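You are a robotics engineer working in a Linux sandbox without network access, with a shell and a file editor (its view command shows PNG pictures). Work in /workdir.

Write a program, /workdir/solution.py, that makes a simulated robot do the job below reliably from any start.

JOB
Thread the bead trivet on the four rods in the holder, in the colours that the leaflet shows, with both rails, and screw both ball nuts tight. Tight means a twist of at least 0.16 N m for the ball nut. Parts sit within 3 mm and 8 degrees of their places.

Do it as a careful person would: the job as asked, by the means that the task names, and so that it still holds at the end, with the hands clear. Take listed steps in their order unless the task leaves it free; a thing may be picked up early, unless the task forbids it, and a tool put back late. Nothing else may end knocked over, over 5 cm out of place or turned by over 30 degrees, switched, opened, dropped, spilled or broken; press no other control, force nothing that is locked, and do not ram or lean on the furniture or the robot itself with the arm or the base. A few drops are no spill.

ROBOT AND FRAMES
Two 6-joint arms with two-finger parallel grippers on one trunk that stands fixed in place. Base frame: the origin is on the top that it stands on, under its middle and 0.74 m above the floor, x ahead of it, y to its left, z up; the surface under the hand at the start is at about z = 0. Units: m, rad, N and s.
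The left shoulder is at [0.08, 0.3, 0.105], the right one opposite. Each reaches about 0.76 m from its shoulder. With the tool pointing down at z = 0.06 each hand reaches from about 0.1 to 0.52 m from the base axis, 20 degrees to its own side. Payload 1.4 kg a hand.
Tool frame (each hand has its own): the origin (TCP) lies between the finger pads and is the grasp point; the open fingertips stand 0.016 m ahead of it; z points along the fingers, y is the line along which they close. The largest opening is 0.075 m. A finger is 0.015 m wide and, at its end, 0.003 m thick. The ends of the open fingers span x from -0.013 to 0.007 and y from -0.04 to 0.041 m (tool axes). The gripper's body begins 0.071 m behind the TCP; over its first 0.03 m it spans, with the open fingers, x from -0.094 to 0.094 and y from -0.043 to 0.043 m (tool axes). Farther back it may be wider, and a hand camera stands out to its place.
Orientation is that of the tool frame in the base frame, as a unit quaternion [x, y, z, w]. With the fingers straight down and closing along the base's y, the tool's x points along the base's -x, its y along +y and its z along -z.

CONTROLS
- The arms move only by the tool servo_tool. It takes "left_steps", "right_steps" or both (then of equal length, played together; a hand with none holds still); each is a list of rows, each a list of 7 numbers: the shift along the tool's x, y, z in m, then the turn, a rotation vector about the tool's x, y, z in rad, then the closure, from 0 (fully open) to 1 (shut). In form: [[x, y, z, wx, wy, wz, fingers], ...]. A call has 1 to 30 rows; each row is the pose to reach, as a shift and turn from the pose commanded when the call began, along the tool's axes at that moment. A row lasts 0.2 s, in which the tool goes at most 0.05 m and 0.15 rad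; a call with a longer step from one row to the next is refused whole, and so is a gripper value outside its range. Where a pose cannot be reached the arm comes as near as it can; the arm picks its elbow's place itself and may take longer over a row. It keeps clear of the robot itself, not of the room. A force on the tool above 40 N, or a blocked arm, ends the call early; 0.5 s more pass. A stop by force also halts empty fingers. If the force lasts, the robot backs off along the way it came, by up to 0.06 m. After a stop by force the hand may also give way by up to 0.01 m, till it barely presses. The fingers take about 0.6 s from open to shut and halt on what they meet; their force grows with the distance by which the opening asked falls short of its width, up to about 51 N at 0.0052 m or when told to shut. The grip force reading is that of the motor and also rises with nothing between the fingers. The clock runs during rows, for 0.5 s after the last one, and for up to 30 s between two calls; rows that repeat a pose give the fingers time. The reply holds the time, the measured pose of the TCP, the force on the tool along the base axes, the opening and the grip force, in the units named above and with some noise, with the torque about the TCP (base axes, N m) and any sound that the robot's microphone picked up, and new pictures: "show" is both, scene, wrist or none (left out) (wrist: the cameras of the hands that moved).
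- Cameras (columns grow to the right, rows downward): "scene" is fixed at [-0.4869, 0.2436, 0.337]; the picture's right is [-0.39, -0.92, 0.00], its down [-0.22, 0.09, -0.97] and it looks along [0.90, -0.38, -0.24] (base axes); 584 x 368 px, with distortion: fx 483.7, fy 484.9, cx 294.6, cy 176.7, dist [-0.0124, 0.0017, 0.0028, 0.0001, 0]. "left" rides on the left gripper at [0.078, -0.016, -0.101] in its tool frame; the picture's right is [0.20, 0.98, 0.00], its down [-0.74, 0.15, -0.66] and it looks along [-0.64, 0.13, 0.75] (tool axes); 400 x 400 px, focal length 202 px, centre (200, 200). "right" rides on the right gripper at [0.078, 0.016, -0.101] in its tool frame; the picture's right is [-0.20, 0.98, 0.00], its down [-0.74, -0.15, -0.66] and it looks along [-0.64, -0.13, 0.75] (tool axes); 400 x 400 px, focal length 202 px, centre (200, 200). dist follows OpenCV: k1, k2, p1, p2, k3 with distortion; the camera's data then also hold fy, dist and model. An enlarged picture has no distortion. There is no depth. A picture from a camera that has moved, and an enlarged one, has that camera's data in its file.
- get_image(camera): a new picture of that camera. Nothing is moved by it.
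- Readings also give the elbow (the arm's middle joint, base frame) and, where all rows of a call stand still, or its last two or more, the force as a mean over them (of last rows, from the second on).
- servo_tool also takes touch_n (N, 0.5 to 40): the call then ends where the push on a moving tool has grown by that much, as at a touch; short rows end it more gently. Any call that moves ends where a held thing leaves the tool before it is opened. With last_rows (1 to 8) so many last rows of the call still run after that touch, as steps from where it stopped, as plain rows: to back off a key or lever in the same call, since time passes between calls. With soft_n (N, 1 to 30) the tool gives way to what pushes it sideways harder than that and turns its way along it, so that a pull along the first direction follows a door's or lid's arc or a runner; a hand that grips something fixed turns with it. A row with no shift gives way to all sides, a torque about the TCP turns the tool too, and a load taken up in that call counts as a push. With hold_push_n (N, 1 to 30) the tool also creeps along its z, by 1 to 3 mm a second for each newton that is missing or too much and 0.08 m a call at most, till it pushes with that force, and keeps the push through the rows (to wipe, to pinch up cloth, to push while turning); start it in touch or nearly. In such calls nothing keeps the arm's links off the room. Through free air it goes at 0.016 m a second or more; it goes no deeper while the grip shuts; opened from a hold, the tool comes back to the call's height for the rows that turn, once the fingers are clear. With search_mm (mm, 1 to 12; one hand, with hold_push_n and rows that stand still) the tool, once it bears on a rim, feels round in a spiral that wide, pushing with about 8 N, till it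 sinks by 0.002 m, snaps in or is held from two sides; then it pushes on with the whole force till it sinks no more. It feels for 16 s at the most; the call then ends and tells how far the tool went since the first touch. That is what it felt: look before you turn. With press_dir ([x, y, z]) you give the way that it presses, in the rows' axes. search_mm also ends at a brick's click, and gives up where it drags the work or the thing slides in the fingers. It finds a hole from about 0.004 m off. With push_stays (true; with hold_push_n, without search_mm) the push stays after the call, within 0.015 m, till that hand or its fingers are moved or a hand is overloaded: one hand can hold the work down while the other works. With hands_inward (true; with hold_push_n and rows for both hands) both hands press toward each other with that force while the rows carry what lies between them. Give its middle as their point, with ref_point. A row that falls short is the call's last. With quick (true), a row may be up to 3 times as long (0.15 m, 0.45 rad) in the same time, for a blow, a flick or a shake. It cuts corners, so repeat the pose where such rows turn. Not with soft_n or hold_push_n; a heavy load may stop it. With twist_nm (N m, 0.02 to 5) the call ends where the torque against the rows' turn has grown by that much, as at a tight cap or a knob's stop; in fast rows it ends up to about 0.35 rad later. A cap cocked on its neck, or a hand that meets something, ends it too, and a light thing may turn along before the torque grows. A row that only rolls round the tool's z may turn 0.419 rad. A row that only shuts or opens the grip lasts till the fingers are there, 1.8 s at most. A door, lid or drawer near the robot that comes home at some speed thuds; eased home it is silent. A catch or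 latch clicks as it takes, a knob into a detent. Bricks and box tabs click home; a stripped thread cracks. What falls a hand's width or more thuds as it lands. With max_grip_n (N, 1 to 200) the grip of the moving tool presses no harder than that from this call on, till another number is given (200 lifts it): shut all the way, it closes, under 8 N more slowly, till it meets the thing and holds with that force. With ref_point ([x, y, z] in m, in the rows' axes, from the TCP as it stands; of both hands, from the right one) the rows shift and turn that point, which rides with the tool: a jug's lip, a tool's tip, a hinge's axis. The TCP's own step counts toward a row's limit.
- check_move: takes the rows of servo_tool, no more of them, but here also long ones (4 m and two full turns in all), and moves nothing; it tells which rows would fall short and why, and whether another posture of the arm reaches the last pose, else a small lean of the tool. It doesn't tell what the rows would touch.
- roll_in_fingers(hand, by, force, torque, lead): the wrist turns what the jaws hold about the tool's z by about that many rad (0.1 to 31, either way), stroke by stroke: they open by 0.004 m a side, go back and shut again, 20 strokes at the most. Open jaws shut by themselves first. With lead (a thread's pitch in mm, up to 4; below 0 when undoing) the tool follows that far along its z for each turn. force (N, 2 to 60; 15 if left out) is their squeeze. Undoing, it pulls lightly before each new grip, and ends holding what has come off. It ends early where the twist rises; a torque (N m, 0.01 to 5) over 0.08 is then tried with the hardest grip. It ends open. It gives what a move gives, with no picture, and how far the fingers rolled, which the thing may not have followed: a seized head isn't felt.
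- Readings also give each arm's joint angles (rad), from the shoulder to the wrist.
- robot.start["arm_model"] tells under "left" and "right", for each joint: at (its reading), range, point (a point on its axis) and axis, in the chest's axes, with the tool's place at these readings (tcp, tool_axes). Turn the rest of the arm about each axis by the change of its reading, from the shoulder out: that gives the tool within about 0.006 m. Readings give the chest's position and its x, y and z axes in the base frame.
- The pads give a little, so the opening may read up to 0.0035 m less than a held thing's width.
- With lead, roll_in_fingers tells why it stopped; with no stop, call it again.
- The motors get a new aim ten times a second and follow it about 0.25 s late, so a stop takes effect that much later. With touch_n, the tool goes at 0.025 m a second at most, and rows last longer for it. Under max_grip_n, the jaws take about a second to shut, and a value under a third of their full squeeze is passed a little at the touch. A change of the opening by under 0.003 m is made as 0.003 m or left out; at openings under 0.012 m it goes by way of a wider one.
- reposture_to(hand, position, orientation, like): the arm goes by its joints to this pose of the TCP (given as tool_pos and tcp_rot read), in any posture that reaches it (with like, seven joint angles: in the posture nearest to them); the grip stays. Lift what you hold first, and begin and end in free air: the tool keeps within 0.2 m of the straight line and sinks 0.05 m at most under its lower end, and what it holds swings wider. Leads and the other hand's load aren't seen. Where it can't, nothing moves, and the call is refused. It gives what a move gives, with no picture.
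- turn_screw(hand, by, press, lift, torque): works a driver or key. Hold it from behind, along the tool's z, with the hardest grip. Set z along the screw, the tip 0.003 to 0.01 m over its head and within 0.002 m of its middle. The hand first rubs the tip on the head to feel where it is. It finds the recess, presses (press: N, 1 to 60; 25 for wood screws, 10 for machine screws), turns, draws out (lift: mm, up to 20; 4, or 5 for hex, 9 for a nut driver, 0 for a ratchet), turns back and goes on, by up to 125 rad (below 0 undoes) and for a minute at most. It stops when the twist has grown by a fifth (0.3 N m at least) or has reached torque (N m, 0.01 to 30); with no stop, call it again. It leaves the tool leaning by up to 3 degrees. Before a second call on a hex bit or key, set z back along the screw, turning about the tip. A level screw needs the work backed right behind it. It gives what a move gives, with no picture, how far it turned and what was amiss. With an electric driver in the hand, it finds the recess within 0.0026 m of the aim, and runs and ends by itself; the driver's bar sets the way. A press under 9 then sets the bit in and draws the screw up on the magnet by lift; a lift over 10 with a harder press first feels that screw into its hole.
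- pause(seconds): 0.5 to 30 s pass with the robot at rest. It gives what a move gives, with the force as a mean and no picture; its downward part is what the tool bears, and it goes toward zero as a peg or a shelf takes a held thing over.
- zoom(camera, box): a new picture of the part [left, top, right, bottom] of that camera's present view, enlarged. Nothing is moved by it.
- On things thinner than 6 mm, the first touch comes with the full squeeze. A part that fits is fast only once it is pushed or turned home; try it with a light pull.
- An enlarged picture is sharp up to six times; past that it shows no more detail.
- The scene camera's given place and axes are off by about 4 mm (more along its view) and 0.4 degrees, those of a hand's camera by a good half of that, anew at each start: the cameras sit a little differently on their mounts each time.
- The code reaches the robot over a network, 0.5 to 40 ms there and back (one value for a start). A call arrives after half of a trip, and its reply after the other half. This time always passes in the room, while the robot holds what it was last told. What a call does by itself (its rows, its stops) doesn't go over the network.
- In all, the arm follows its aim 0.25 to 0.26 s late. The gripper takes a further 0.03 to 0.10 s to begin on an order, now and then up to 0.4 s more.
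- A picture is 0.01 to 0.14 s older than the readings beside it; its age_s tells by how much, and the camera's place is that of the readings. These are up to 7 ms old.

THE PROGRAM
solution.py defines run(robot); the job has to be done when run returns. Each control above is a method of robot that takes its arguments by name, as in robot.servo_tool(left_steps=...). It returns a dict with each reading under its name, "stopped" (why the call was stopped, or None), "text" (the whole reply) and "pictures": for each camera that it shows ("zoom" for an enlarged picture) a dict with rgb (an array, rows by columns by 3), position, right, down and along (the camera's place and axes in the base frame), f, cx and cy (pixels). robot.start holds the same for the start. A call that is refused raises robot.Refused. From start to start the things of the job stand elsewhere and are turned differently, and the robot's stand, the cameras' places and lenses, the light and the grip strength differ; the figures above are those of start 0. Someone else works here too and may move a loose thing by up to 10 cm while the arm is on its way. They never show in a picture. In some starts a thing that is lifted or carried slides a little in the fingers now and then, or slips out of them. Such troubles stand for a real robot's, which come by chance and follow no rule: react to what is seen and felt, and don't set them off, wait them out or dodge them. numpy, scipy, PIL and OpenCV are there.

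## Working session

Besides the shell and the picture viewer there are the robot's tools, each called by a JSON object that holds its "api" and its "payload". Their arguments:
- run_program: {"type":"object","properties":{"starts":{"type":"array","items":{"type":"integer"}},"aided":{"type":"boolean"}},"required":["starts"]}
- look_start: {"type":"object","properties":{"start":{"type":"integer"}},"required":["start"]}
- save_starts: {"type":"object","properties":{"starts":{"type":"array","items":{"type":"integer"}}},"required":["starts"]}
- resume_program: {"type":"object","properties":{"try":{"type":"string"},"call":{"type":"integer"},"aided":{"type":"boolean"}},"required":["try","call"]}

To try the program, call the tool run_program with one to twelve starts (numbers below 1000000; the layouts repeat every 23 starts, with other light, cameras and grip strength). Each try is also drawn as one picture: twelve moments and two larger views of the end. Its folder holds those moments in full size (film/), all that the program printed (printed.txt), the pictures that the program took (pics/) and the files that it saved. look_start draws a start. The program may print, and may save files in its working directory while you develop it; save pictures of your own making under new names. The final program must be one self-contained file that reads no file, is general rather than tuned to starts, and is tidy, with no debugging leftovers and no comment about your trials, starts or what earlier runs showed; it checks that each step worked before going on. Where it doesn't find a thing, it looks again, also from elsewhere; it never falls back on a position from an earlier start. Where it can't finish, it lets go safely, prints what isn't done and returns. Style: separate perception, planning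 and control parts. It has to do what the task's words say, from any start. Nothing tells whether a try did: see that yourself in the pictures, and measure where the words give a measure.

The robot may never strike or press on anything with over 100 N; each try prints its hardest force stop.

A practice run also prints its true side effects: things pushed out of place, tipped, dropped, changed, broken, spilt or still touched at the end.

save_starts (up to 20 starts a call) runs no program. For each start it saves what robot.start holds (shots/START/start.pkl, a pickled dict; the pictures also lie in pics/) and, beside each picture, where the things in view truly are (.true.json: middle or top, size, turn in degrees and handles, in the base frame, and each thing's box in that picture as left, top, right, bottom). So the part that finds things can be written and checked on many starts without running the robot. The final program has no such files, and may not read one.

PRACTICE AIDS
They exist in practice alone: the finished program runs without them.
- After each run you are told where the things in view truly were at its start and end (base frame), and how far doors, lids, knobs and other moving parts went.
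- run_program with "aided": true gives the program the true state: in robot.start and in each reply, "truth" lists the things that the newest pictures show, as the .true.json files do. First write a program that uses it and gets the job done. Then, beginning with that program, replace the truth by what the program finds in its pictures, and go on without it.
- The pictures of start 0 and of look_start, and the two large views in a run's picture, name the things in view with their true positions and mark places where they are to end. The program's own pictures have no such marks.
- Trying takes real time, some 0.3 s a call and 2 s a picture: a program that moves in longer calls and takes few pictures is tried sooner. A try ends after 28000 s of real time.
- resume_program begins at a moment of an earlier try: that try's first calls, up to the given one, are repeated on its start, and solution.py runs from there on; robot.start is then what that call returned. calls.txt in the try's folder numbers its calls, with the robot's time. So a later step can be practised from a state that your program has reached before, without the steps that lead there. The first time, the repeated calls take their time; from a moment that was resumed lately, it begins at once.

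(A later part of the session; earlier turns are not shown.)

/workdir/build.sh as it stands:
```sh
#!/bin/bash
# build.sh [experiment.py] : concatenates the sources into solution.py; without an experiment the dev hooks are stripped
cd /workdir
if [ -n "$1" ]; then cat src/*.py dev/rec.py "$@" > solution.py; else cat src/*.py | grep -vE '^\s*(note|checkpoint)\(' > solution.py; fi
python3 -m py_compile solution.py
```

{"api": "resume_program", "payload": {"try": "029_start21", "call": 869}}

```text
start 21: the program ran to its end; ended at 960 s after 11 calls; force stops 0; side effects: none; picture: runs/036_start21/film.png
truly, at the start (base frame, m): trivet bead middle [0.209, 0.109, 0.015], turned -101.0 degrees; trivet bead middle [0.417, 0.365, 0.015], turned -135.0 degrees; trivet bead middle [0.38, 0.25, 0.015], turned -135.0 degrees; trivet bead middle [0.229, 0.215, 0.015], turned -101.0 degrees; trivet bead middle [0.456, 0.327, 0.015], turned -135.0 degrees; trivet bead middle [0.455, 0.403, 0.015], turned -135.0 degrees; trivet bead middle [0.341, 0.288, 0.015], turned -135.0 degrees; trivet bead middle [0.166, 0.172, 0.015], turned -101.0 degrees; trivet rail middle [0.67, 0.259, 0.007], turned 76.0 degrees; trivet bead middle [0.198, 0.056, 0.015], turned -101.0 degrees; trivet bead middle [0.379, 0.327, 0.015], turned -135.0 degrees; trivet bead middle [0.494, 0.365, 0.015], turned -135.0 degrees; trivet bead middle [0.219, 0.162, 0.015], turned -101.0 degrees; trivet bead middle [0.145, 0.066, 0.015], turned -101.0 degrees; trivet bead middle [0.176, 0.225, 0.015], turned -101.0 degrees; trivet bead middle [0.156, 0.119, 0.015], turned -101.0 degrees
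truly, at the end (base frame, m): trivet bead middle [0.427, 0.152, 0.035], turned -58.0 degrees; trivet bead middle [0.372, 0.096, 0.113], turned -149.0 degrees; trivet bead middle [0.409, 0.134, 0.035], turned -110.0 degrees; trivet bead middle [0.41, 0.133, 0.056], turned -115.0 degrees; trivet bead middle [0.391, 0.114, 0.092], turned -121.0 degrees; trivet bead middle [0.39, 0.114, 0.056], turned -79.0 degrees; trivet bead middle [0.372, 0.095, 0.035], turned -120.0 degrees; trivet bead middle [0.409, 0.133, 0.092], turned -75.0 degrees; trivet rail middle [0.166, -0.06, 0.007], turned -80.0 degrees; trivet bead middle [0.39, 0.114, 0.113], turned -14.0 degrees; trivet bead middle [0.371, 0.095, 0.056], turned -147.0 degrees; trivet bead middle [0.428, 0.152, 0.056], turned -143.0 degrees; trivet bead middle [0.372, 0.095, 0.092], turned -94.0 degrees; trivet bead middle [0.427, 0.152, 0.113], turned -34.0 degrees; trivet bead middle [0.41, 0.133, 0.113], turned -140.0 degrees; trivet bead middle [0.428, 0.152, 0.092], turned 6.0 degrees
{'left_tool_pos': [0.1547, -0.066, 0.0295], 'left_tcp_rot': [0.61, 0.703, -0.222, 0.291], 'left_force': [-0.4, 3.9, 6.2], 'left_mean force': [-0.82, 3.13, 6.01], 'left_wrist_torque': [0.12, 0.1, 0.0], 'left_width': 0.0176, 'left_grip_force': 26.2, 'left_joint angles': [1.312, 0.047, 0.0, 2.32, 0.026, 1.534, -0.103], 'left_elbow': [0.0683, 0.268, 0.3689], "left joints allow a turn about the tool's z of": [1.222, -2.269]}
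t: 952.8
left_tool_pos: [0.1548, -0.0661, 0.0295]
left_tcp_rot: [0.611, 0.702, -0.222, 0.291]
left_force: [-0.8, 3.2, 6.1]
left_mean force: [-0.78, 3.17, 6.17]
left_wrist_torque: [0.1, 0.05, 0.0]
left_width: 0.0176
left_grip_force: 26.0
left_joint angles: [1.312, 0.047, 0.0, 2.32, 0.026, 1.534, -0.103]
left_elbow: [0.0683, 0.268, 0.3689]
right_tool_pos: [0.2289, -0.2997, 0.1889]
right_tcp_rot: [-0.001, 0.991, -0.002, 0.131]
right_force: [0.7, 0.7, 1.3]
right_mean force: [0.55, -0.32, 0.63]
right_wrist_torque: [-0.01, 0.04, -0.01]
right_width: 0.0404
right_grip_force: 0.0
right_joint angles: [0
0.7 None [[0.1552, -0.0665, 0.0302], [0.0, 0.2, 0.5], [0.03, 0.01, 0.05], 0.0224, 0.0]
0.62 None [[0.1554, -0.0664, 0.0301], [0.2, 0.2, 0.5], [-0.01, -0.01, 0.0], 0.0284, 0.0]
0.54 None [[0.1551, -0.0664, 0.0301], [0.4, -0.4, -0.6], [0.04, 0.0, -0.01], 0.0344, 0.1]
0.46 None [[0.1553, -0.0663, 0.0301], [0.1, -0.4, 0.2], [0.01, 0.01, 0.0], 0.0404, 0.0]
0.36 None [[0.1555, -0.0663, 0.03], [0.2, -0.9, 0.5], [0.01, 0.0, 0.02], 0.0476, 0.1]
```

```bash
cd /workdir && ./build.sh && python3 dev/lint.py; wc -l solution.py; awk 'length>120' solution.py | head; ls runs | tail -5
```

```text
unused local sign in finger
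unused local opening in finger
unused local self in tops
unused local self in sample
unused local second in common_shift
unused local least in tracks
unused local x in round_it
unused local y in round_it
unused local pattern in find_standing
unused local image in read_drawing
unused local reach in profiles
unused local now in profiles
unused local shoulder in link_spheres
unused local without in __init__
unused local self in clearance
unused local opening in clearance
unused local load in clearance
unused local floor in clearance
unused local fingertips in clearance
unused local kind in resting_grips
unused local offset in resting_grips
unused local kind in table_options
unused local held in table_options
unused local parts in direct_moves
unused local onto in direct_moves
unused local without in free_spots
unused local arm in relay_moves
unused local onward in relay_moves
unused local robot in __init__
unused local found in take_stock
unused local self in measure
unused globals ['run']
unused members []
stored only []
long lines [] lines 2497
2497 solution.py
035_start20
035_start21
035_start43
035_start66
036_start21
```

```bash
cd /workdir && sed -n 1,700p solution.py
```

```text
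"""Threads a bead trivet on the four rods of its holder and screws both ball nuts tight."""

import itertools
import re
from contextlib import suppress
from dataclasses import dataclass, field, replace
from functools import cached_property, lru_cache, partial

import cv2
import numpy as np
from scipy import ndimage
from scipy.optimize import least_squares
from scipy.sparse.csgraph import dijkstra
from scipy.spatial import ConvexHull, cKDTree
from scipy.spatial.distance import cdist
from scipy.spatial.transform import Rotation


# ======================================================================================
# Geometry and kinematics
# ======================================================================================

UP = np.array([0.0, 0.0, 1.0])


def unit(v):
    v = np.asarray(v, float)
    return v / np.maximum(np.linalg.norm(v, axis=-1, keepdims=True), 1e-12)


def rot(vector):
    return Rotation.from_rotvec(vector).as_matrix()


def rotvec(matrix):
    return Rotation.from_matrix(matrix).as_rotvec()


def about(axis, angle):
    """Rotation matrices about base axis 0, 1 or 2, for one angle or an array of them."""
    angle = np.asarray(angle, float)
    out = np.zeros(angle.shape + (3, 3))
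    i, j = (axis + 1) % 3, (axis + 2) % 3
    out[..., axis, axis] = 1.0
    out[..., i, i] = out[..., j, j] = np.cos(angle)
    out[..., j, i] = np.sin(angle)
    out[..., i, j] = -np.sin(angle)
    return out


def frame(rotation=None, origin=(0.0, 0.0, 0.0)):
    """Homogeneous transforms from rotations and origins (either may be an array of them)."""
    rotation = np.eye(3) if rotation is None else np.asarray(rotation)
    origin = np.asarray(origin, float)
    out = np.zeros(np.broadcast_shapes(rotation.shape[:-2], origin.shape[:-1]) + (4, 4))
    out[..., :3, :3] = rotation
    out[..., :3, 3] = origin
    out[..., 3, 3] = 1.0
    return out


def level_frame(x, y, yaw, z=0.0):
    return frame(about(2, yaw), np.stack(np.broadcast_arrays(x, y, z), -1))


def inverse(pose):
    back = np.swapaxes(pose[..., :3, :3], -1, -2)
    return frame(back, -np.einsum("...ij,...j->...i", back, pose[..., :3, 3]))


def carry(pose, points):
    """Points given in a frame, expressed in that frame's parent."""
    points = np.asarray(points, float)
    if pose.ndim == 2:
        return points @ pose[:3, :3].T + pose[:3, 3]
    return points @ np.swapaxes(pose[..., :3, :3], -1, -2) + pose[..., None, :3, 3]


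def shifted(pose, offset):
    return frame(pose[..., :3, :3], pose[..., :3, 3] + offset)


def nudged(pose, twist):
    """The pose turned and shifted a little along its own axes."""
    return pose @ frame(rot(twist[:3]), twist[3:])


def gap_between(pose, goal, point=(0.0, 0.0, 0.0)):
    """The shift of a point and the turn, both in the parent's axes, that lead from a pose to a goal."""
    return np.r_[carry(goal, point) - carry(pose, point), rotvec(goal[:3, :3] @ pose[:3, :3].T)]


def heading(vector):
    return np.arctan2(vector[..., 1], vector[..., 0])


def wrap(angle, period=2 * np.pi):
    return (angle + period / 2) % period - period / 2


def angle_between(a, b):
    return np.arccos(np.clip(np.sum(unit(a) * unit(b), -1), -1.0, 1.0))


def hand_axes(yaw, tilt, lean=0.0):
    """Tool axes for fingers that point down, tilted toward the heading yaw and leaned sideways."""
    return about(2, yaw) @ about(1, -np.asarray(tilt)) @ about(0, lean) @ np.diag([-1.0, 1.0, -1.0])


class Chain:
    """Closed-form kinematics of one arm: a yaw joint, three pitch joints, a swing and a roll."""

    JOINTS = [0, 1, 3, 4, 5, 6]
    SQUARE = np.array([0.0, 0.0, np.pi / 2, np.pi / 2, np.pi / 2, 0.0])
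    LEAST_BEND = 0.52  # with a straighter elbow the tool's reading no longer fixes the posture

    def __init__(self, model, chest):
        turns = self.SQUARE - np.array(model["at"])[self.JOINTS]
        motion, points, axes = np.eye(4), [], []
        for joint, turn in zip(self.JOINTS, turns):
            point, axis = np.array(model["point"][joint]) + chest, unit(model["axis"][joint])
            points.append(carry(motion, point))
            axes.append(motion[:3, :3] @ axis)
            motion = motion @ frame(rot(axis * turn), point - rot(axis * turn) @ point)
        flat = np.array([1.0, 0.0, 1.0])
        wrist = np.array([points[5][0], points[0][1], points[4][2]])
        self.limits = np.array(model["range"])[self.JOINTS]
        self.limits[2, 0] = self.LEAST_BEND
        self.signs = np.sign([axes[0][2], axes[1][1], axes[2][1], axes[3][1], axes[4][0], axes[5][2]])
        self.foot = points[0] * [1.0, 1.0, 0.0]
        self.links = [(b - a) * flat for a, b in zip([self.foot] + points[1:4], points[1:4] + [wrist])]
        self.tool = frame(hand_axes(0.0, 0.0), (carry(motion, np.array(model["tcp"]) + chest) - wrist) * flat)

    def skeleton(self, q):
        """Shoulder, elbow, forearm end and wrist, and the pose of the tool."""
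        a = (np.asarray(q) - self.SQUARE) * self.signs
        axes = about(2, a[..., 0])
        points = [self.foot + axes @ self.links[0]]
        for k in (1, 2, 3):
            axes = axes @ about(1, a[..., k])
            points.append(points[-1] + axes @ self.links[k])
        axes = axes @ about(0, a[..., 4]) @ about(2, a[..., 5])
        return np.stack(points, -2), frame(axes, points[-1]) @ self.tool

    def forward(self, q):
        return self.skeleton(q)[1]

    def solve(self, pose):
        """Joint angles for tool poses, elbow up; NaN where the arm is too short."""
        wrist = pose @ inverse(self.tool)
        reach = wrist[..., :3, 3] - self.foot
        yaw = heading(reach)
        axes = about(2, -yaw) @ wrist[..., :3, :3]
        pitch = np.arctan2(axes[..., 0, 2], axes[..., 2, 2])
        swing = -np.arcsin(np.clip(axes[..., 1, 2], -1.0, 1.0))
        roll = np.arctan2(axes[..., 1, 0], axes[..., 1, 1])
        shoulder, upper, fore, drop = (link[0] + 1j * link[2] for link in self.links)
        span = np.hypot(reach[..., 0], reach[..., 1]) + 1j * reach[..., 2]
        span = span - shoulder - drop * np.exp(-1j * pitch)
        cosine = (abs(span) ** 2 + abs(upper) ** 2 - abs(fore) ** 2) / (2 * abs(span) * abs(upper))
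        spread = np.where(np.abs(cosine) < 1, np.arccos(np.clip(cosine, -1.0, 1.0)), np.nan)
        first = np.angle(upper) - np.angle(span) - spread
        with np.errstate(invalid="ignore"):
            second = wrap(np.angle(fore) - np.angle(span - upper * np.exp(-1j * first)) - first)
        a = np.stack([yaw, first, second, pitch - first - second, swing, roll], -1)
        return self.SQUARE + a * self.signs

    def slack(self, q):
        """Distance of the tightest joint from its limit; negative where the pose is out of reach."""
        room = np.minimum(q - self.limits[:, 0], self.limits[:, 1] - q)
        return np.nan_to_num(room.min(-1), nan=-1.0)

    def jacobian(self, q, point=(0.0, 0.0, 0.0)):
        """Shift of a point of the tool (rows 0-2) and turn of the tool (rows 3-5) per joint."""
        step = 1e-5
        here, there = self.forward(q), self.forward(q + step * np.eye(6))
        shift = carry(there, [point])[:, 0] - carry(here, point)
        return np.hstack([shift, rotvec(there[:, :3, :3] @ here[:3, :3].T)]).T / step

    def fuse(self, q, pose):
        """The joint angles that agree best with both the joints' and the tool's readings."""
        error = gap_between(self.forward(q), pose)
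        weights = np.repeat([8.0, 1.0], 3)
        design = np.vstack([self.jacobian(q) * weights[:, None], np.eye(6)])
        return q + np.linalg.lstsq(design, np.r_[error * weights, np.zeros(6)], rcond=None)[0]


# ======================================================================================
# Shapes of the parts and of the gripper
# ======================================================================================

COLOURS = ("pink", "purple", "teal", "cream")
BEAD_RADIUS, BEAD_HEIGHT, BEAD_STRETCH = 0.0125, 0.022, 1.023
NUT_RADIUS, NUT_DEPTH, NUT_STRETCH = 0.013, 0.0112, 1.052
THREAD_LEAD = 0.001
SLANT = 0.42  # a bead or nut that leans less than this drops onto its flat end
RAIL = np.array([0.1178, 0.018, 0.014])
TRAY_HEIGHT = 0.004
PLATE = np.array([0.1893, 0.0695, 0.0094])
PLATE_FOOT, SCREW, SCREW_RADIUS = 0.002, np.array([0.0838, 0.0, 0.0119]), 0.004
SOCKET = np.array([0.143, 0.043, 0.024])
ROD_RADIUS, TIP_RADIUS, RAIL_HOLE, PITCH = 0.003, 0.0019, 0.0036, 0.02655
ROD_TIPS = np.c_[(np.arange(4) - 1.5) * PITCH, np.zeros(4), [0.1476, 0.1381, 0.1381, 0.1476]]
SHEET, SHEET_SLOPE, SHEET_STAND = (0.420, 0.297), np.radians(60), 0.2
FULL_OPENING, FINGERTIP = 0.075, np.array([0.0061, 0.0017, 0.0149])


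def corners(low, high):
    return np.array(np.meshgrid(*zip(low, high), indexing="ij")).reshape(3, -1).T


def ring(count):
    angles = np.arange(count) * 2 * np.pi / count
    return np.stack([np.cos(angles), np.sin(angles)], -1)


def finger(sign, opening):
    """Corners of one finger in the tool frame."""
    sections = [(0.016, -0.007, 0.003), (-0.013, -0.024, 0.007), (-0.060, -0.064, 0.025)]
    return np.array([[x, sign * (opening / 2 + y), z]
                     for z, back, thickness in sections for x in (back, 0.007) for y in (0.0, thickness)])


def gripper_pieces(opening):
    """Convex pieces of the gripper in the tool frame: both fingers and the palm."""
    half = max(0.043, opening / 2 + 0.027)
    return [finger(-1, opening), finger(1, opening),
            corners([-0.094, -half, -0.095], [0.007, half, -0.061])]


def on_sheet(across, up):
    """Points of the leaflet's sheet, measured from its lower left corner, in the leaflet's frame."""
    across, up = np.broadcast_arrays(across, up)
    return np.stack([across - SHEET[0] / 2, up * np.cos(SHEET_SLOPE), up * np.sin(SHEET_SLOPE)], -1)


def leaflet_corners():
    sheet = on_sheet([0, SHEET[0], 0, SHEET[0]], [0, 0, SHEET[1], SHEET[1]])
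    return np.vstack([sheet, sheet[:2] + [0, SHEET_STAND, 0]])


def box_corners(size, floor=0.0):
    return corners([-size[0] / 2, -size[1] / 2, floor], [size[0] / 2, size[1] / 2, floor + size[2]])


# ---------------------------------------------------------------- what stands on the table

@dataclass(eq=False)
class Part:
    """A bead, nut or rail; its frame lies in the middle of its underside."""
    kind: str
    pose: np.ndarray

    @property
    def place(self):
        return self.pose[:3, 3]

    @property
    def middle(self):
        return carry(self.pose, middle_of(self.kind))

    @property
    def upright(self):
        return self.pose[2, 2] > np.cos(SLANT)


def middle_of(kind):
    return np.array([0, 0, {"rail": RAIL[2] / 2, "nut": NUT_DEPTH}.get(kind, BEAD_HEIGHT / 2)])


def height_of(kind):
    return {"rail": RAIL[2], "nut": NUT_DEPTH + NUT_RADIUS * NUT_STRETCH}.get(kind, BEAD_HEIGHT)


def width_of(kind):
    return {"rail": RAIL[1], "nut": 2 * NUT_RADIUS}.get(kind, 2 * BEAD_RADIUS)


def stretch_of(kind):
    return NUT_STRETCH if kind == "nut" else BEAD_STRETCH


@dataclass
class Scene:
    holder: np.ndarray
    leaflet: np.ndarray
    loose: list
    bare: np.ndarray = None
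    threaded: list = field(default_factory=list)
    dropped: set = field(default_factory=set)

    def tops(self):
        """Height of the stack on each rod."""
        return np.array([SOCKET[2] + sum(height_of(kind) for kind, rods in self.threaded if rod in rods)
                         for rod in range(4)])

    def stack(self):
        """The threaded parts in the holder's frame."""
        tops, parts = np.full(4, SOCKET[2]), []
        for kind, rods in self.threaded:
            parts.append(Part(kind, frame(None, [ROD_TIPS[rods, 0].mean(), 0, tops[rods].max()])))
            tops[rods] += height_of(kind)
        return parts


# ======================================================================================
# Perception
# ======================================================================================

class Calibration:
    """Where an arm's tool and camera truly are, given what its joints read.

    The values are an offset for each joint, a twist of the tool and a shift of the arm's foot."""

    SPREAD = np.r_[0.02, 0.015, 0.02, np.full(3, 0.05), np.full(3, 0.006), np.full(3, 0.001), 0.008, 0.005, 0.003]

    def __init__(self, chain, mount):
        self.chain, self.nominal_mount, self.mount = chain, mount, mount
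        self.values = np.zeros(len(self.SPREAD))

    def tool(self, q, values=None):
        v = self.values if values is None else values
        return shifted(nudged(self.chain.forward(q + v[:6]), v[6:12]), v[12:])

    def camera(self, q, values=None):
        return self.tool(q, values) @ self.mount

    def joints(self, pose):
        """The joint readings at which the tool truly has this pose."""
        v = self.values
        return self.chain.solve(shifted(pose, -v[12:]) @ inverse(nudged(np.eye(4), v[6:12]))) - v[:6]


def camera_pose(picture):
    axes = np.column_stack([picture["right"], picture["down"], picture["along"]])
    return frame(Rotation.from_matrix(axes).as_matrix(), picture["position"])


def tint(rgb):
    """Two numbers that tell a colour whatever its shade: red over green and blue over green."""
    return np.log((rgb[..., [0, 2]] + 0.04) / (rgb[..., 1:2] + 0.04))


class View:
    """One picture of a hand camera, with the pose from which it was taken."""

    def __init__(self, picture, calibration, opening):
        self.calibration = calibration
        self.focal, self.middle = picture["f"], np.array([picture["cx"], picture["cy"]])
        self.joints = calibration.chain.solve(camera_pose(picture) @ inverse(calibration.nominal_mount))
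        self.pose, self.opening = calibration.camera(self.joints), opening
        self.rgb = picture["rgb"].astype(np.float32) / 255
        self.lab = cv2.cvtColor(self.rgb, cv2.COLOR_RGB2Lab) * np.float32([0.5, 1, 1])
        self.size = np.array(self.rgb.shape[1::-1])
        self.clear = np.ones(self.rgb.shape[:2], np.uint8)
        for piece in gripper_pieces(opening):
            self.cover(self.clear, carry(inverse(calibration.mount), piece), 0.012)

    @cached_property
    def surfaces(self):
        """How much each pixel looks like wood, like the table and like paper."""
        red, blue = np.moveaxis(tint(cv2.GaussianBlur(self.rgb, (0, 0), 0.7)), -1, 0)
        wood = np.clip((red - 0.3 * blue - 0.13) / 0.1, 0, 1) * (blue < 0.08)
        green = np.clip((-0.5 * (red + blue) - 0.03) / 0.04, 0, 1) * np.clip((0.1 - red) / 0.06, 0, 1)
        paper = (1 - wood) * (1 - green) * np.clip((self.rgb[..., 1] - 0.25) / 0.15, 0, 1)
        return np.dstack([wood, green * (1 - wood), paper]).astype(np.float32)

    def hide(self, points):
        """Takes what a convex body of the base frame covers out of the usable picture."""
        self.cover(self.clear, carry(inverse(self.pose), points))

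    def cover(self, mask, points, margin=0.0):
        """Blanks the outline of a convex body, given in the camera's frame, in a mask."""
< truncated lines 374-412 >
...ch):
    """Offset from the middle and height of each profile's highest point within reach of it."""
    window = profiles[:, middle - reach:middle + reach + 1]
    peak = np.clip(window.argmax(1), 1, 2 * reach - 1)
    before, top, after = (window[np.arange(len(window)), peak + k] for k in (-1, 0, 1))
    fine = np.clip((after - before) / np.maximum(2 * (2 * top - before - after), 1e-9), -1, 1)
    return peak - reach + fine, top


# ---------------------------------------------------------------- beads and ball nuts

BEARINGS, SIZES = 64, np.linspace(0.4, 1.6, 97)
LOOKS = [("pink", [0.88, 0.3, -0.35], [0.11, 0.09, 0.12]), ("purple", [0.35, 0.6, -0.47], [0.09, 0.12, 0.12]),
         ("teal", [-0.75, 0.0, -0.25], [0.16, 0.06, 0.12]), ("nut", [0.33, -0.28, -0.42], [0.08, 0.07, 0.07]),
         ("cream", [0.07, -0.22, -0.06], [0.05, 0.07, 0.06]), ("cream", [0.13, -0.31, -0.22], [0.04, 0.045, 0.06]),
         ("", [0.3, -0.52, -0.17], [0.06, 0.08, 0.08])]


@dataclass(eq=False)
class Ball:
    """The round outline of a bead or nut in one view."""
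    view: View
    ray: np.ndarray
    angle: float
    support: float
    kind: str

    @property
    def radius(self):
        return NUT_RADIUS if self.kind == "nut" else BEAD_RADIUS

    @property
    def height(self):
        return NUT_DEPTH if self.kind == "nut" else TRAY_HEIGHT + BEAD_HEIGHT / 2

    @property
    def local(self):
        """The middle in the camera's frame, as the outline's size gives it."""
        return self.ray * self.radius / np.sin(self.angle)

    @property
    def place(self):
        """The middle in the base frame, if the ball lies on the table or on a tray."""
        return self.view.ground(self.ray, self.height)[0]

    @property
    def distance(self):
        return self.view.ground(self.ray, self.height)[1]

    @property
    def excess(self):
        """How much larger the outline is than that of such a ball lying there, as a share."""
        return np.sin(self.angle) * self.distance / self.radius - 1


def cone(ray, angles, count):
    """Directions round rays: an axis of `count` bearings, then one for the angles."""
    first = unit(np.cross(ray, [0.0, 1.0, 0.0]))
    across = ring(count) @ np.stack([first, np.cross(ray, first)], -2)
    angles = np.asarray(angles)[..., None, :, None]
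    return np.cos(angles) * ray[..., None, None, :] + np.sin(angles) * across[..., None, :], across


def outline_edges(view, ray, angle):
    """Edge strength round a guessed outline by bearing and size, and how far each bearing counts."""
    directions, across = cone(ray, angle * SIZES, BEARINGS)
    pixels = view.pixels(directions)
    colours = view.sample(view.lab, pixels)
    blur, modes = (0.6, max(1.2, 40 / (view.focal * angle)), 0), ("wrap", "nearest", "nearest")
    radial, around = (np.linalg.norm(ndimage.gaussian_filter(colours, blur, order, mode=modes), axis=2)
                      for order in ((0, 1, 0), (1, 0, 0)))
    radial, around = radial / (SIZES[1] - SIZES[0]), around * BEARINGS / (2 * np.pi)
    lit = np.clip(1.2 + 2.5 * across @ view.pose[2, :3], 0.1, 1.0)
    return radial, around, lit, view.shows(pixels[:, len(SIZES) // 2]), across


def fit_outline(view, ray, angle, reach=0.36, growth=0.2):
    """Fits a ball's outline near a guessed one; its lit upper side counts most."""
    design, bearings = np.c_[ring(BEARINGS), np.ones(BEARINGS)], np.arange(BEARINGS)
    for spread in ((reach, growth), (0.09, 0.06), None, None):
        radial, around, lit, seen, across = outline_edges(view, ray, angle)
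        if (lit * seen).sum() < 12:
            return None
        if spread:
            shifts, sizes = np.linspace(-1, 1, 15) * spread[0], 1 + np.linspace(-1, 1, 11) * spread[1]
            tries = np.array(np.meshgrid(shifts, shifts, sizes)).reshape(3, -1).T
            votes = np.sqrt(np.maximum(radial - 1.5 * around, 0)) * (lit * seen)[:, None]
            cells = np.clip(np.round((tries @ design.T - SIZES[0]) / (SIZES[1] - SIZES[0])), 0, len(SIZES) - 1)
            answer = tries[votes[bearings, cells.astype(int)].sum(1).argmax()]
        else:
            offsets, strength = crest(radial, len(SIZES) // 2, 8)
            sizes = 1 + offsets * (SIZES[1] - SIZES[0])
            trust = lit * seen * np.minimum(strength / np.percentile(strength[seen], 70), 1.0)
            answer = np.array([0.0, 0.0, 1.0])
            for scale in (0.04, 0.03, 0.02, 0.02):
                weights = trust / (1 + ((sizes - design @ answer) / scale) ** 2)
                answer = np.linalg.lstsq(design * weights[:, None], sizes * weights, rcond=None)[0]
        ray = unit(ray + angle * (answer[0] * across[0] + answer[1] * across[BEARINGS // 4]))
        angle = angle * np.clip(answer[2], 0.7, 1.3)
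    fitting = np.abs(sizes - design @ answer) < 0.025 + 0.25 / (angle * view.focal)
    fitting &= around[:, len(SIZES) // 2] < 0.3 * strength
    support = (fitting * lit * seen).sum() / max((lit * seen).sum(), 0.7 * lit.sum())
    return Ball(view, ray, angle, support, name_colour(ball_colour(view, ray, angle)))


def name_colour(rgb, dimness=1.0):
    """The kind of part that has this colour, or "" if none has; with dimness, its brightness counts less."""
    look = np.r_[tint(rgb), 0.3 * np.log(rgb[1] + 0.04)]
    gap, kind = min((np.linalg.norm((look - usual) / spread / [1, 1, dimness]), kind) for kind, usual, spread in LOOKS)
    return kind if gap < 4.5 else ""


def ball_colour(view, ray, angle):
    pixels = view.pixels(cone(ray, angle * np.array([0.35, 0.55, 0.75]), 16)[0]).reshape(-1, 2)
    seen = view.shows(pixels)
    return np.median(view.sample(view.rgb, pixels[seen] if seen.sum() > 8 else pixels), 0)


def find_balls(view, scales=(0.85, 1.0, 1.18)):
    """Outlines of everything in the view that looks like a ball of a bead's size on the table."""
    step = max(2, int(view.focal / 130))
    grid = view.grid(step)
    rays = view.rays(grid)
    distance = view.ground(rays, BEAD_RADIUS)[1]
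    likely = (distance < 0.75) & view.shows(grid)
    smooth = cv2.GaussianBlur(view.lab, (0, 0), 0.4 * step)
    scores = np.zeros((len(scales),) + likely.shape)
    for score, scale in zip(scores, scales):
        angles = (scale * BEAD_RADIUS / distance[likely])[:, None] * [0.65, 1.35]
        colours = view.sample(smooth, view.pixels(cone(rays[likely], angles, 12)[0]))
        inside = np.median(colours[:, :, 0], 1, keepdims=True)
        contrast = np.sort(np.linalg.norm(colours[:, :, 1] - inside, axis=2), 1)
        mottle = np.sort(np.linalg.norm(colours[:, :, 0] - inside, axis=2), 1)
        score[likely] = contrast[:, 1:5].mean(1) - mottle[:, 6:9].mean(1)
    best = scores.max(0)
    peaks = np.argwhere((best == ndimage.maximum_filter(best, 7)) & (best > 2.0))
    balls = []
    for row, column in sorted(map(tuple, peaks), key=lambda at: -best[at])[:40]:
        angle = scales[scores[:, row, column].argmax()] * BEAD_RADIUS / distance[row, column]
        ray = rays[row, column]
        if name_colour(ball_colour(view, ray, angle)) and all(angle_between(ray, b.ray) > angle for b in balls):
            ball = fit_outline(view, ray, angle)
            if ball and ball.kind and ball.support > 0.62:
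                balls.append(ball)
    return balls


def expected_ball(view, part):
    """The outline, however faint, of a bead or nut near where it should be; None if none of its kind is there."""
    local = carry(inverse(view.pose), part.middle)
    ray, angle = unit(local), np.arcsin(BEAD_RADIUS / np.linalg.norm(local))
    balls = [fit_outline(view, guess, angle) for guess in [ray, *cone(ray, [0.65 * angle], 6)[0][:, 0]]]
    balls = [ball for ball in balls if ball and ball.kind == part.kind and abs(ball.excess) < 0.15]
    return max((ball for ball in balls if ball.support > 0.42), key=lambda ball: ball.support, default=None)


# ---------------------------------------------------------------- self-calibration on fingertips and beads

def find_mount(views):
    """Where the camera sits on the hand, from the tips of the fingers: all that stays dark in every view."""
    view, nominal = views[0], views[0].calibration.nominal_mount
    brightest = np.sort([v.lab[..., 0] for v in views], 0)[-2]
    steps = np.arange(-10, 10, 0.125)
    tips, rays = np.array([FINGERTIP * [1, sign, 1] + [0, sign * view.opening / 2, 0] for sign in (-1, 1)]), []
    for tip in tips:
        end, root = view.pixels(carry(inverse(nominal), [tip, tip - [0.005, 0, 0.01]]))
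        ahead = unit(end - root)
        grid = end + steps[:, None, None] * ahead + steps[:, None] * ahead[::-1] * [1, -1]
        patch = view.sample(brightest, grid)
        dark = patch < (np.percentile(patch, 3) + np.percentile(patch, 70)) / 2
        length = np.argmin(np.r_[dark.sum(1) > 8, False])
        if not 16 < length < len(steps):
            return nominal
        rays.append(nominal[:3, :3] @ view.rays(grid[length - 12:length][dark[length - 12:length]].mean(0)))
    across = np.eye(3) - np.einsum("ni,nj->nij", rays, rays)
    place = np.linalg.solve(across.sum(0), np.einsum("nij,nj->i", across, tips))
    return frame(nominal[:3, :3], place) if np.linalg.norm(place - nominal[:3, 3]) < 0.012 else nominal


def group(balls, gap):
    """Sorts sightings into one list for each ball, the nearest sighting first."""
    groups = []
    for ball in sorted(balls, key=lambda b: b.distance):
        fitting = [g for g in groups if g[0].kind == ball.kind and all(b.view is not ball.view for b in g)]
        gaps = [np.linalg.norm(g[0].place - ball.place) for g in fitting]
        if gaps and min(gaps) < gap:
            fitting[int(np.argmin(gaps))].append(ball)
        else:
            groups.append([ball])
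    return groups


def rough_turn(calibration, beads):
    """The offsets of the wrist joints under which sightings from different postures coincide best."""
    views = list({id(b.view): b.view for b in beads}.values())
    joints, view_of = np.array([v.joints for v in views]), [views.index(b.view) for b in beads]
    rays = np.array([b.ray for b in beads])
    ranges = np.array([np.linalg.norm(b.local) for b in beads])
    kinds = np.array([b.kind for b in beads])
    apart = cdist(joints[view_of], joints[view_of]) > 0.1
    first, second = np.nonzero(np.triu(apart & (kinds[:, None] == kinds)))
    steps = np.radians(np.arange(-7.5, 7.6, 1.25))
    turns = np.array(np.meshgrid(steps, steps, steps)).reshape(3, -1).T
    cameras = (calibration.chain.forward(joints + np.c_[0 * turns, turns][:, None]) @ calibration.mount)[:, view_of]
    origins, directions = cameras[..., :3, 3], (cameras[..., :3, :3] @ rays[:, :, None])[..., 0]
    distances = (beads[0].height - origins[..., 2]) / np.minimum(directions[..., 2], -1e-3)
    places = origins + directions * distances[..., None]
    sized = 1 / (1 + ((distances / ranges - 1) / 0.06) ** 2)
    gaps = np.linalg.norm(places[:, first] - places[:, second], axis=2) / (ranges[first] + ranges[second])
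    score = (np.exp(-0.5 * (gaps / 0.015) ** 2) * sized[:, first] * sized[:, second]).sum(1) + sized.sum(1)
    return turns[score.argmax()]


def adjust(calibrations, tracks):
    """Refines the calibrations together with the places of the beads; returns the misfit in rad."""
    sightings = [(ball, k) for k, track in enumerate(tracks) for ball in track]
    views = list({id(ball.view): ball.view for ball, _ in sightings}.values())
    view_of = np.array([views.index(ball.view) for ball, _ in sightings])
    track_of = np.array([k for _, k in sightings])
    rays, angles = np.array([b.ray for b, _ in sightings]), np.array([b.angle for b, _ in sightings])
    places, joints = np.array([track[0].place for track in tracks]), np.array([v.joints for v in views])
    owner = np.array([calibrations.index(v.calibration) for v in views])
    count = len(calibrations) * len(Calibration.SPREAD)

    def misfit(x):
        values = x[:count].reshape(len(calibrations), -1) * Calibration.SPREAD
        cameras = np.array([c.camera(joints, v) for c, v in zip(calibrations, values)])
        cameras = cameras[owner, np.arange(len(views))][view_of]
        beads = places + np.c_[x[count:].reshape(-1, 2) * 0.01, np.zeros(len(places))]
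        local = np.einsum("nji,nj->ni", cameras[:, :3, :3], beads[track_of] - cameras[:, :3, 3])
        size = np.sin(angles) * np.linalg.norm(local, axis=1) / BEAD_RADIUS - 1
        errors = np.r_[(unit(local) - rays).ravel() / 0.003, (size + 0.03) / 0.05]
        return np.r_[errors / (1 + errors ** 2 / 4) ** 0.25, x[:count]]

    start = np.r_[np.ravel([c.values / c.SPREAD for c in calibrations]), np.zeros(2 * len(tracks))]
    answer = least_squares(misfit, start, max_nfev=12)
    for calibration, values in zip(calibrations, answer.x[:count].reshape(len(calibrations), -1)):
        calibration.values = values * calibration.SPREAD
    return 0.003 * np.median(np.linalg.norm(answer.fun[:rays.size].reshape(-1, 3), axis=1))


def common_shift(first, second):
    """The shift that lays most beads of the second list on beads of their colour in the first."""
    shifts = np.array([a.place - b.place for a in first for b in second if a.kind == b.kind] + [np.zeros(3)])
    shifts = shifts[np.linalg.norm(shifts, axis=1) < 0.06]
    votes = np.exp(-0.5 * (np.linalg.norm(shifts[:, None] - shifts, axis=2) / 0.01) ** 2)
    best = votes[votes.sum(1).argmax()]
    return best @ shifts / best.sum()


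def calibrate(calibrations, balls):
    """Finds how both arms err from beads seen in several postures; returns the misfit in rad."""
    def tracks(sightings, gap, least=2):
        for ball in sightings:
            ball.view.pose = ball.view.calibration.camera(ball.view.joints)
        usable = [b for b in sightings if abs(b.excess) < 0.15 and b.distance < 0.65]
        return [track for track in group(usable, gap) if len(track) >= least]

    beads, maps = [b for b in balls if b.kind in COLOURS], []
    for calibration in calibrations:
        own = [b for b in beads if b.view.calibration is calibration]
        if len(own) < 8:
            return np.inf
        calibration.values = np.r_[np.zeros(3), rough_turn(calibration, own), np.zeros(9)]
        found = tracks(own, 0.022)
        if len(found) < 3:
            return np.inf
        adjust([calibration], found)
        maps.append([track[0] for track in tracks(own, 0.022, 1)])
    shift = common_shift(*maps)
    calibrations[0].values[12:] -= shift / 2
    calibrations[1].values[12:] += shift / 2
    adjust(calibrations, tracks(beads, 0.022))
    return adjust(calibrations, tracks(beads, 0.018))


# ---------------------------------------------------------------- finding holder, rails and leaflet

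WOOD, TABLE, PAPER = range(3)


@dataclass
class Pattern:
    """What a standing thing looks like: groups of probes, each with the surface it should show.

    A probe is one point or several, of which one has to show that surface."""
    groups: list
    anchor: np.ndarray
    period: float
```

```bash
cd /workdir && cp solution.py tmp/final_v2.py && cp -r src tmp/src_final_v2 && python3 -c "import solution; print('ok')"
```

```text
ok
```

{"api": "run_program", "payload": {"starts": [89,46,54,55], "aided": false}}

```text
start 89: the program ran to its end; ended at 1543 s after 1208 calls; force stops 0; side effects: none; picture: runs/037_start89/film.png
truly, at the start (base frame, m): trivet bead middle [0.51, -0.323, 0.015], turned -23.0 degrees; trivet bead middle [0.14, 0.07, 0.015], turned -16.0 degrees; trivet bead middle [0.258, 0.093, 0.015], turned -16.0 degrees; trivet bead middle [0.41, -0.282, 0.015], turned -23.0 degrees; trivet bead middle [0.154, 0.122, 0.015], turned -16.0 degrees; trivet bead middle [0.088, 0.085, 0.015], turned -16.0 degrees; trivet bead middle [0.244, 0.041, 0.015], turned -16.0 degrees; trivet bead middle [0.44, -0.352, 0.015], turned -23.0 degrees; trivet rail middle [0.125, -0.21, 0.007], turned -53.0 degrees; trivet bead middle [0.56, -0.344, 0.015], turned -23.0 degrees; trivet bead middle [0.192, 0.056, 0.015], turned -16.0 degrees; trivet bead middle [0.102, 0.137, 0.015], turned -16.0 degrees; trivet bead middle [0.46, -0.302, 0.015], turned -23.0 degrees; trivet bead middle [0.539, -0.394, 0.015], turned -23.0 degrees; trivet bead middle [0.39, -0.331, 0.015], turned -23.0 degrees; trivet bead middle [0.489, -0.373, 0.015], turned -23.0 degrees
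truly, at the end (base frame, m): trivet bead middle [0.362, -0.087, 0.056], turned -66.0 degrees; trivet bead middle [0.362, -0.087, 0.035], turned -50.0 degrees; trivet bead middle [0.381, -0.105, 0.035], turned -53.0 degrees; trivet bead middle [0.381, -0.105, 0.056], turned -72.0 degrees; trivet bead middle [0.362, -0.086, 0.092], turned -42.0 degrees; trivet bead middle [0.344, -0.067, 0.035], turned 40.0 degrees; trivet bead middle [0.4, -0.124, 0.035], turned -39.0 degrees; trivet bead middle [0.381, -0.105, 0.092], turned -60.0 degrees; trivet rail middle [0.371, -0.095, 0.131], turned 135.0 degrees; trivet bead middle [0.362, -0.086, 0.113], turned -73.0 degrees; trivet bead middle [0.4, -0.124, 0.056], turned -89.0 degrees; trivet bead middle [0.344, -0.068, 0.056], turned -140.0 degrees; trivet bead middle [0.344, -0.068, 0.092], turned -17.0 degrees; trivet bead middle [0.344, -0.068, 0.113], turned -17.0 degrees; trivet bead middle [0.4, -0.124, 0.092], turned -27.0 degrees; trivet bead middle [0.381, -0.105, 0.113], turned -30.0 degrees
Setback after 3 parts: the pink part has not gone onto its rod.
The trivet is threaded and both nuts are tight.

start 46: the program ran to its end; ended at 1542 s after 1188 calls; force stops 0; side effects: none; picture: runs/037_start46/film.png
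truly, at the start (base frame, m): trivet bead middle [0.469, -0.375, 0.015], turned -65.0 degrees; trivet bead middle [0.095, 0.062, 0.015], turned -48.0 degrees; trivet bead middle [0.207, 0.017, 0.015], turned -48.0 degrees; trivet bead middle [0.422, -0.278, 0.015], turned -65.0 degrees; trivet bead middle [0.136, 0.098, 0.015], turned -48.0 degrees; trivet bead middle [0.06, 0.102, 0.015], turned -48.0 degrees; trivet bead middle [0.167, -0.019, 0.015], turned -48.0 degrees; trivet bead middle [0.397, -0.35, 0.015], turned -65.0 degrees; trivet rail middle [0.317, 0.261, 0.007], turned 167.0 degrees; trivet bead middle [0.492, -0.424, 0.015], turned -65.0 degrees; trivet bead middle [0.131, 0.022, 0.015], turned -48.0 degrees; trivet bead middle [0.1, 0.138, 0.015], turned -48.0 degrees; trivet bead middle [0.445, -0.327, 0.015], turned -65.0 degrees; trivet bead middle [0.443, -0.447, 0.015], turned -65.0 degrees; trivet bead middle [0.373, -0.301, 0.015], turned -65.0 degrees; trivet bead middle [0.42, -0.399, 0.015], turned -65.0 degrees
truly, at the end (base frame, m): trivet bead middle [0.381, -0.106, 0.056], turned -86.0 degrees; trivet bead middle [0.343, -0.068, 0.113], turned 7.0 degrees; trivet bead middle [0.381, -0.105, 0.035], turned -121.0 degrees; trivet bead middle [0.343, -0.068, 0.035], turned -33.0 degrees; trivet bead middle [0.4, -0.124, 0.056], turned -127.0 degrees; trivet bead middle [0.362, -0.087, 0.056], turned 29.0 degrees; trivet bead middle [0.4, -0.124, 0.035], turned -141.0 degrees; trivet bead middle [0.343, -0.068, 0.056], turned -40.0 degrees; trivet rail middle [0.372, -0.096, 0.074], turned 135.0 degrees; trivet bead middle [0.362, -0.086, 0.113], turned -73.0 degrees; trivet bead middle [0.362, -0.086, 0.092], turned -65.0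 degrees; trivet bead middle [0.381, -0.105, 0.092], turned -175.0 degrees; trivet bead middle [0.399, -0.124, 0.092], turned -67.0 degrees; trivet bead middle [0.4, -0.123, 0.113], turned -4.0 degrees; trivet bead middle [0.343, -0.067, 0.092], turned -56.0 degrees; trivet bead middle [0.381, -0.105, 0.113], turned -69.0 degrees
Setback after 2 parts: the purple part has not gone onto its rod.
Setback after 8 parts: the rail part has moved.
Setback after 16 parts: the purple part has rolled in the fingers.
Setback after 19 parts: the nut part is not where it was.
Setback after 19 parts: the nut part has moved.
Setback after 19 parts: the nut part has not gone onto its rod.
The trivet is threaded and both nuts are tight.

start 54: the program ran to its end; ended at 1557 s after 1161 calls; force stops 0; side effects: none; picture: runs/037_start54/film.png
truly, at the start (base frame, m): trivet bead middle [0.635, -0.272, 0.015], turned -56.0 degrees; trivet bead middle [0.14, 0.052, 0.015], turned -46.0 degrees; trivet bead middle [0.254, 0.01, 0.015], turned -46.0 degrees; trivet bead middle [0.575, -0.182, 0.015], turned -56.0 degrees; trivet bead middle [0.179, 0.089, 0.015], turned -46.0 degrees; trivet bead middle [0.103, 0.091, 0.015], turned -46.0 degrees; trivet bead middle [0.214, -0.027, 0.015], turned -46.0 degrees; trivet bead middle [0.56, -0.257, 0.015], turned -56.0 degrees; trivet rail middle [0.253, 0.176, 0.007], turned 115.0 degrees; trivet bead middle [0.666, -0.316, 0.015], turned -56.0 degrees; trivet bead middle [0.177, 0.012, 0.015], turned -46.0 degrees; trivet bead middle [0.142, 0.128, 0.015], turned -46.0 degrees; trivet bead middle [0.605, -0.227, 0.015], turned -56.0 degrees; trivet bead middle [0.621, -0.347, 0.015], turned -56.0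 degrees; trivet bead middle [0.53, -0.213, 0.015], turned -56.0 degrees; trivet bead middle [0.591, -0.302, 0.015], turned -56.0 degrees
truly, at the end (base frame, m): trivet bead middle [0.362, -0.086, 0.056], turned 53.0 degrees; trivet bead middle [0.4, -0.123, 0.113], turned -114.0 degrees; trivet bead middle [0.381, -0.105, 0.035], turned -135.0 degrees; trivet bead middle [0.343, -0.067, 0.035], turned -48.0 degrees; trivet bead middle [0.4, -0.124, 0.056], turned -136.0 degrees; trivet bead middle [0.381, -0.105, 0.056], turned 175.0 degrees; trivet bead middle [0.4, -0.124, 0.035], turned -130.0 degrees; trivet bead middle [0.381, -0.104, 0.092], turned -61.0 degrees; trivet rail middle [0.371, -0.095, 0.074], turned 135.0 degrees; trivet bead middle [0.362, -0.085, 0.113], turned -69.0 degrees; trivet bead middle [0.362, -0.085, 0.092], turned -42.0 degrees; trivet bead middle [0.344, -0.067, 0.056], turned -138.0 degrees; trivet bead middle [0.381, -0.104, 0.113], turned -81.0 degrees; trivet bead middle [0.344, -0.067, 0.113], turned -56.0 degrees; trivet bead middle [0.344, -0.067, 0.092], turned -56.0 degrees; trivet bead middle [0.4, -0.123, 0.092], turned -50.0 degrees
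Setback after 15 parts: the teal part has rolled in the fingers.
Setback after 15 parts: the teal part lies another way up.
The trivet is threaded and both nuts are tight.

start 55: the program ran to its end; ended at 2222 s after 10244 calls; force stops 0; side effects: none; picture: runs/037_start55/film.png
truly, at the start (base frame, m): trivet bead middle [0.45, -0.329, 0.015], turned -47.0 degrees; trivet bead middle [0.151, 0.077, 0.015], turned -46.0 degrees; trivet bead middle [0.265, 0.036, 0.015], turned -46.0 degrees; trivet bead middle [0.377, -0.25, 0.015], turned -47.0 degrees; trivet bead middle [0.19, 0.114, 0.015], turned -46.0 degrees; trivet bead middle [0.114, 0.116, 0.015], turned -46.0 degrees; trivet bead middle [0.226, -0.001, 0.015], turned -46.0 degrees; trivet bead middle [0.374, -0.326, 0.015], turned -47.0 degrees; trivet rail middle [0.265, 0.264, 0.007], turned 65.0 degrees; trivet bead middle [0.487, -0.369, 0.015], turned -47.0 degrees; trivet bead middle [0.188, 0.038, 0.015], turned -46.0 degrees; trivet bead middle [0.153, 0.154, 0.015], turned -46.0 degrees; trivet bead middle [0.414, -0.29, 0.015], turned -47.0 degrees; trivet bead middle [0.447, -0.406, 0.015], turned -47.0 degrees; trivet bead middle [0.337, -0.287, 0.015], turned -47.0 degrees; trivet bead middle [0.411, -0.366, 0.015], turned -47.0 degrees
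truly, at the end (base frame, m): trivet bead middle [0.362, -0.086, 0.056], turned -94.0 degrees; trivet bead middle [0.38, -0.104, 0.035], turned -151.0 degrees; trivet bead middle [0.4, -0.123, 0.113], turned -104.0 degrees; trivet bead middle [0.381, -0.105, 0.056], turned -53.0 degrees; trivet bead middle [0.343, -0.067, 0.056], turned -115.0 degrees; trivet bead middle [0.4, -0.124, 0.035], turned -147.0 degrees; trivet bead middle [0.343, -0.067, 0.035], turned -132.0 degrees; trivet bead middle [0.362, -0.086, 0.092], turned -112.0 degrees; trivet rail middle [0.371, -0.095, 0.074], turned -45.0 degrees; trivet bead middle [0.362, -0.086, 0.113], turned -76.0 degrees; trivet bead middle [0.399, -0.123, 0.056], turned -109.0 degrees; trivet bead middle [0.381, -0.104, 0.092], turned -132.0 degrees; trivet bead middle [0.344, -0.068, 0.092], turned -54.0 degrees; trivet bead middle [0.344, -0.067, 0.113], turned -26.0 degrees; trivet bead middle [0.381, -0.104, 0.113], turned -53.0 degrees; trivet bead middle [0.4, -0.123, 0.092], turned -29.0 degrees
Setback after 11 parts: the cream part is not where it was.
Setback after 11 parts: the cream part is not where it was.
Setback after 11 parts: the cream part is not where it was.
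Setback after 11 parts: the cream part is not where it was.
Setback after 15 parts: the teal part has rolled in the fingers.
Setback after 19 parts: the nut part has moved.
The trivet is threaded and both nuts are tight.
```

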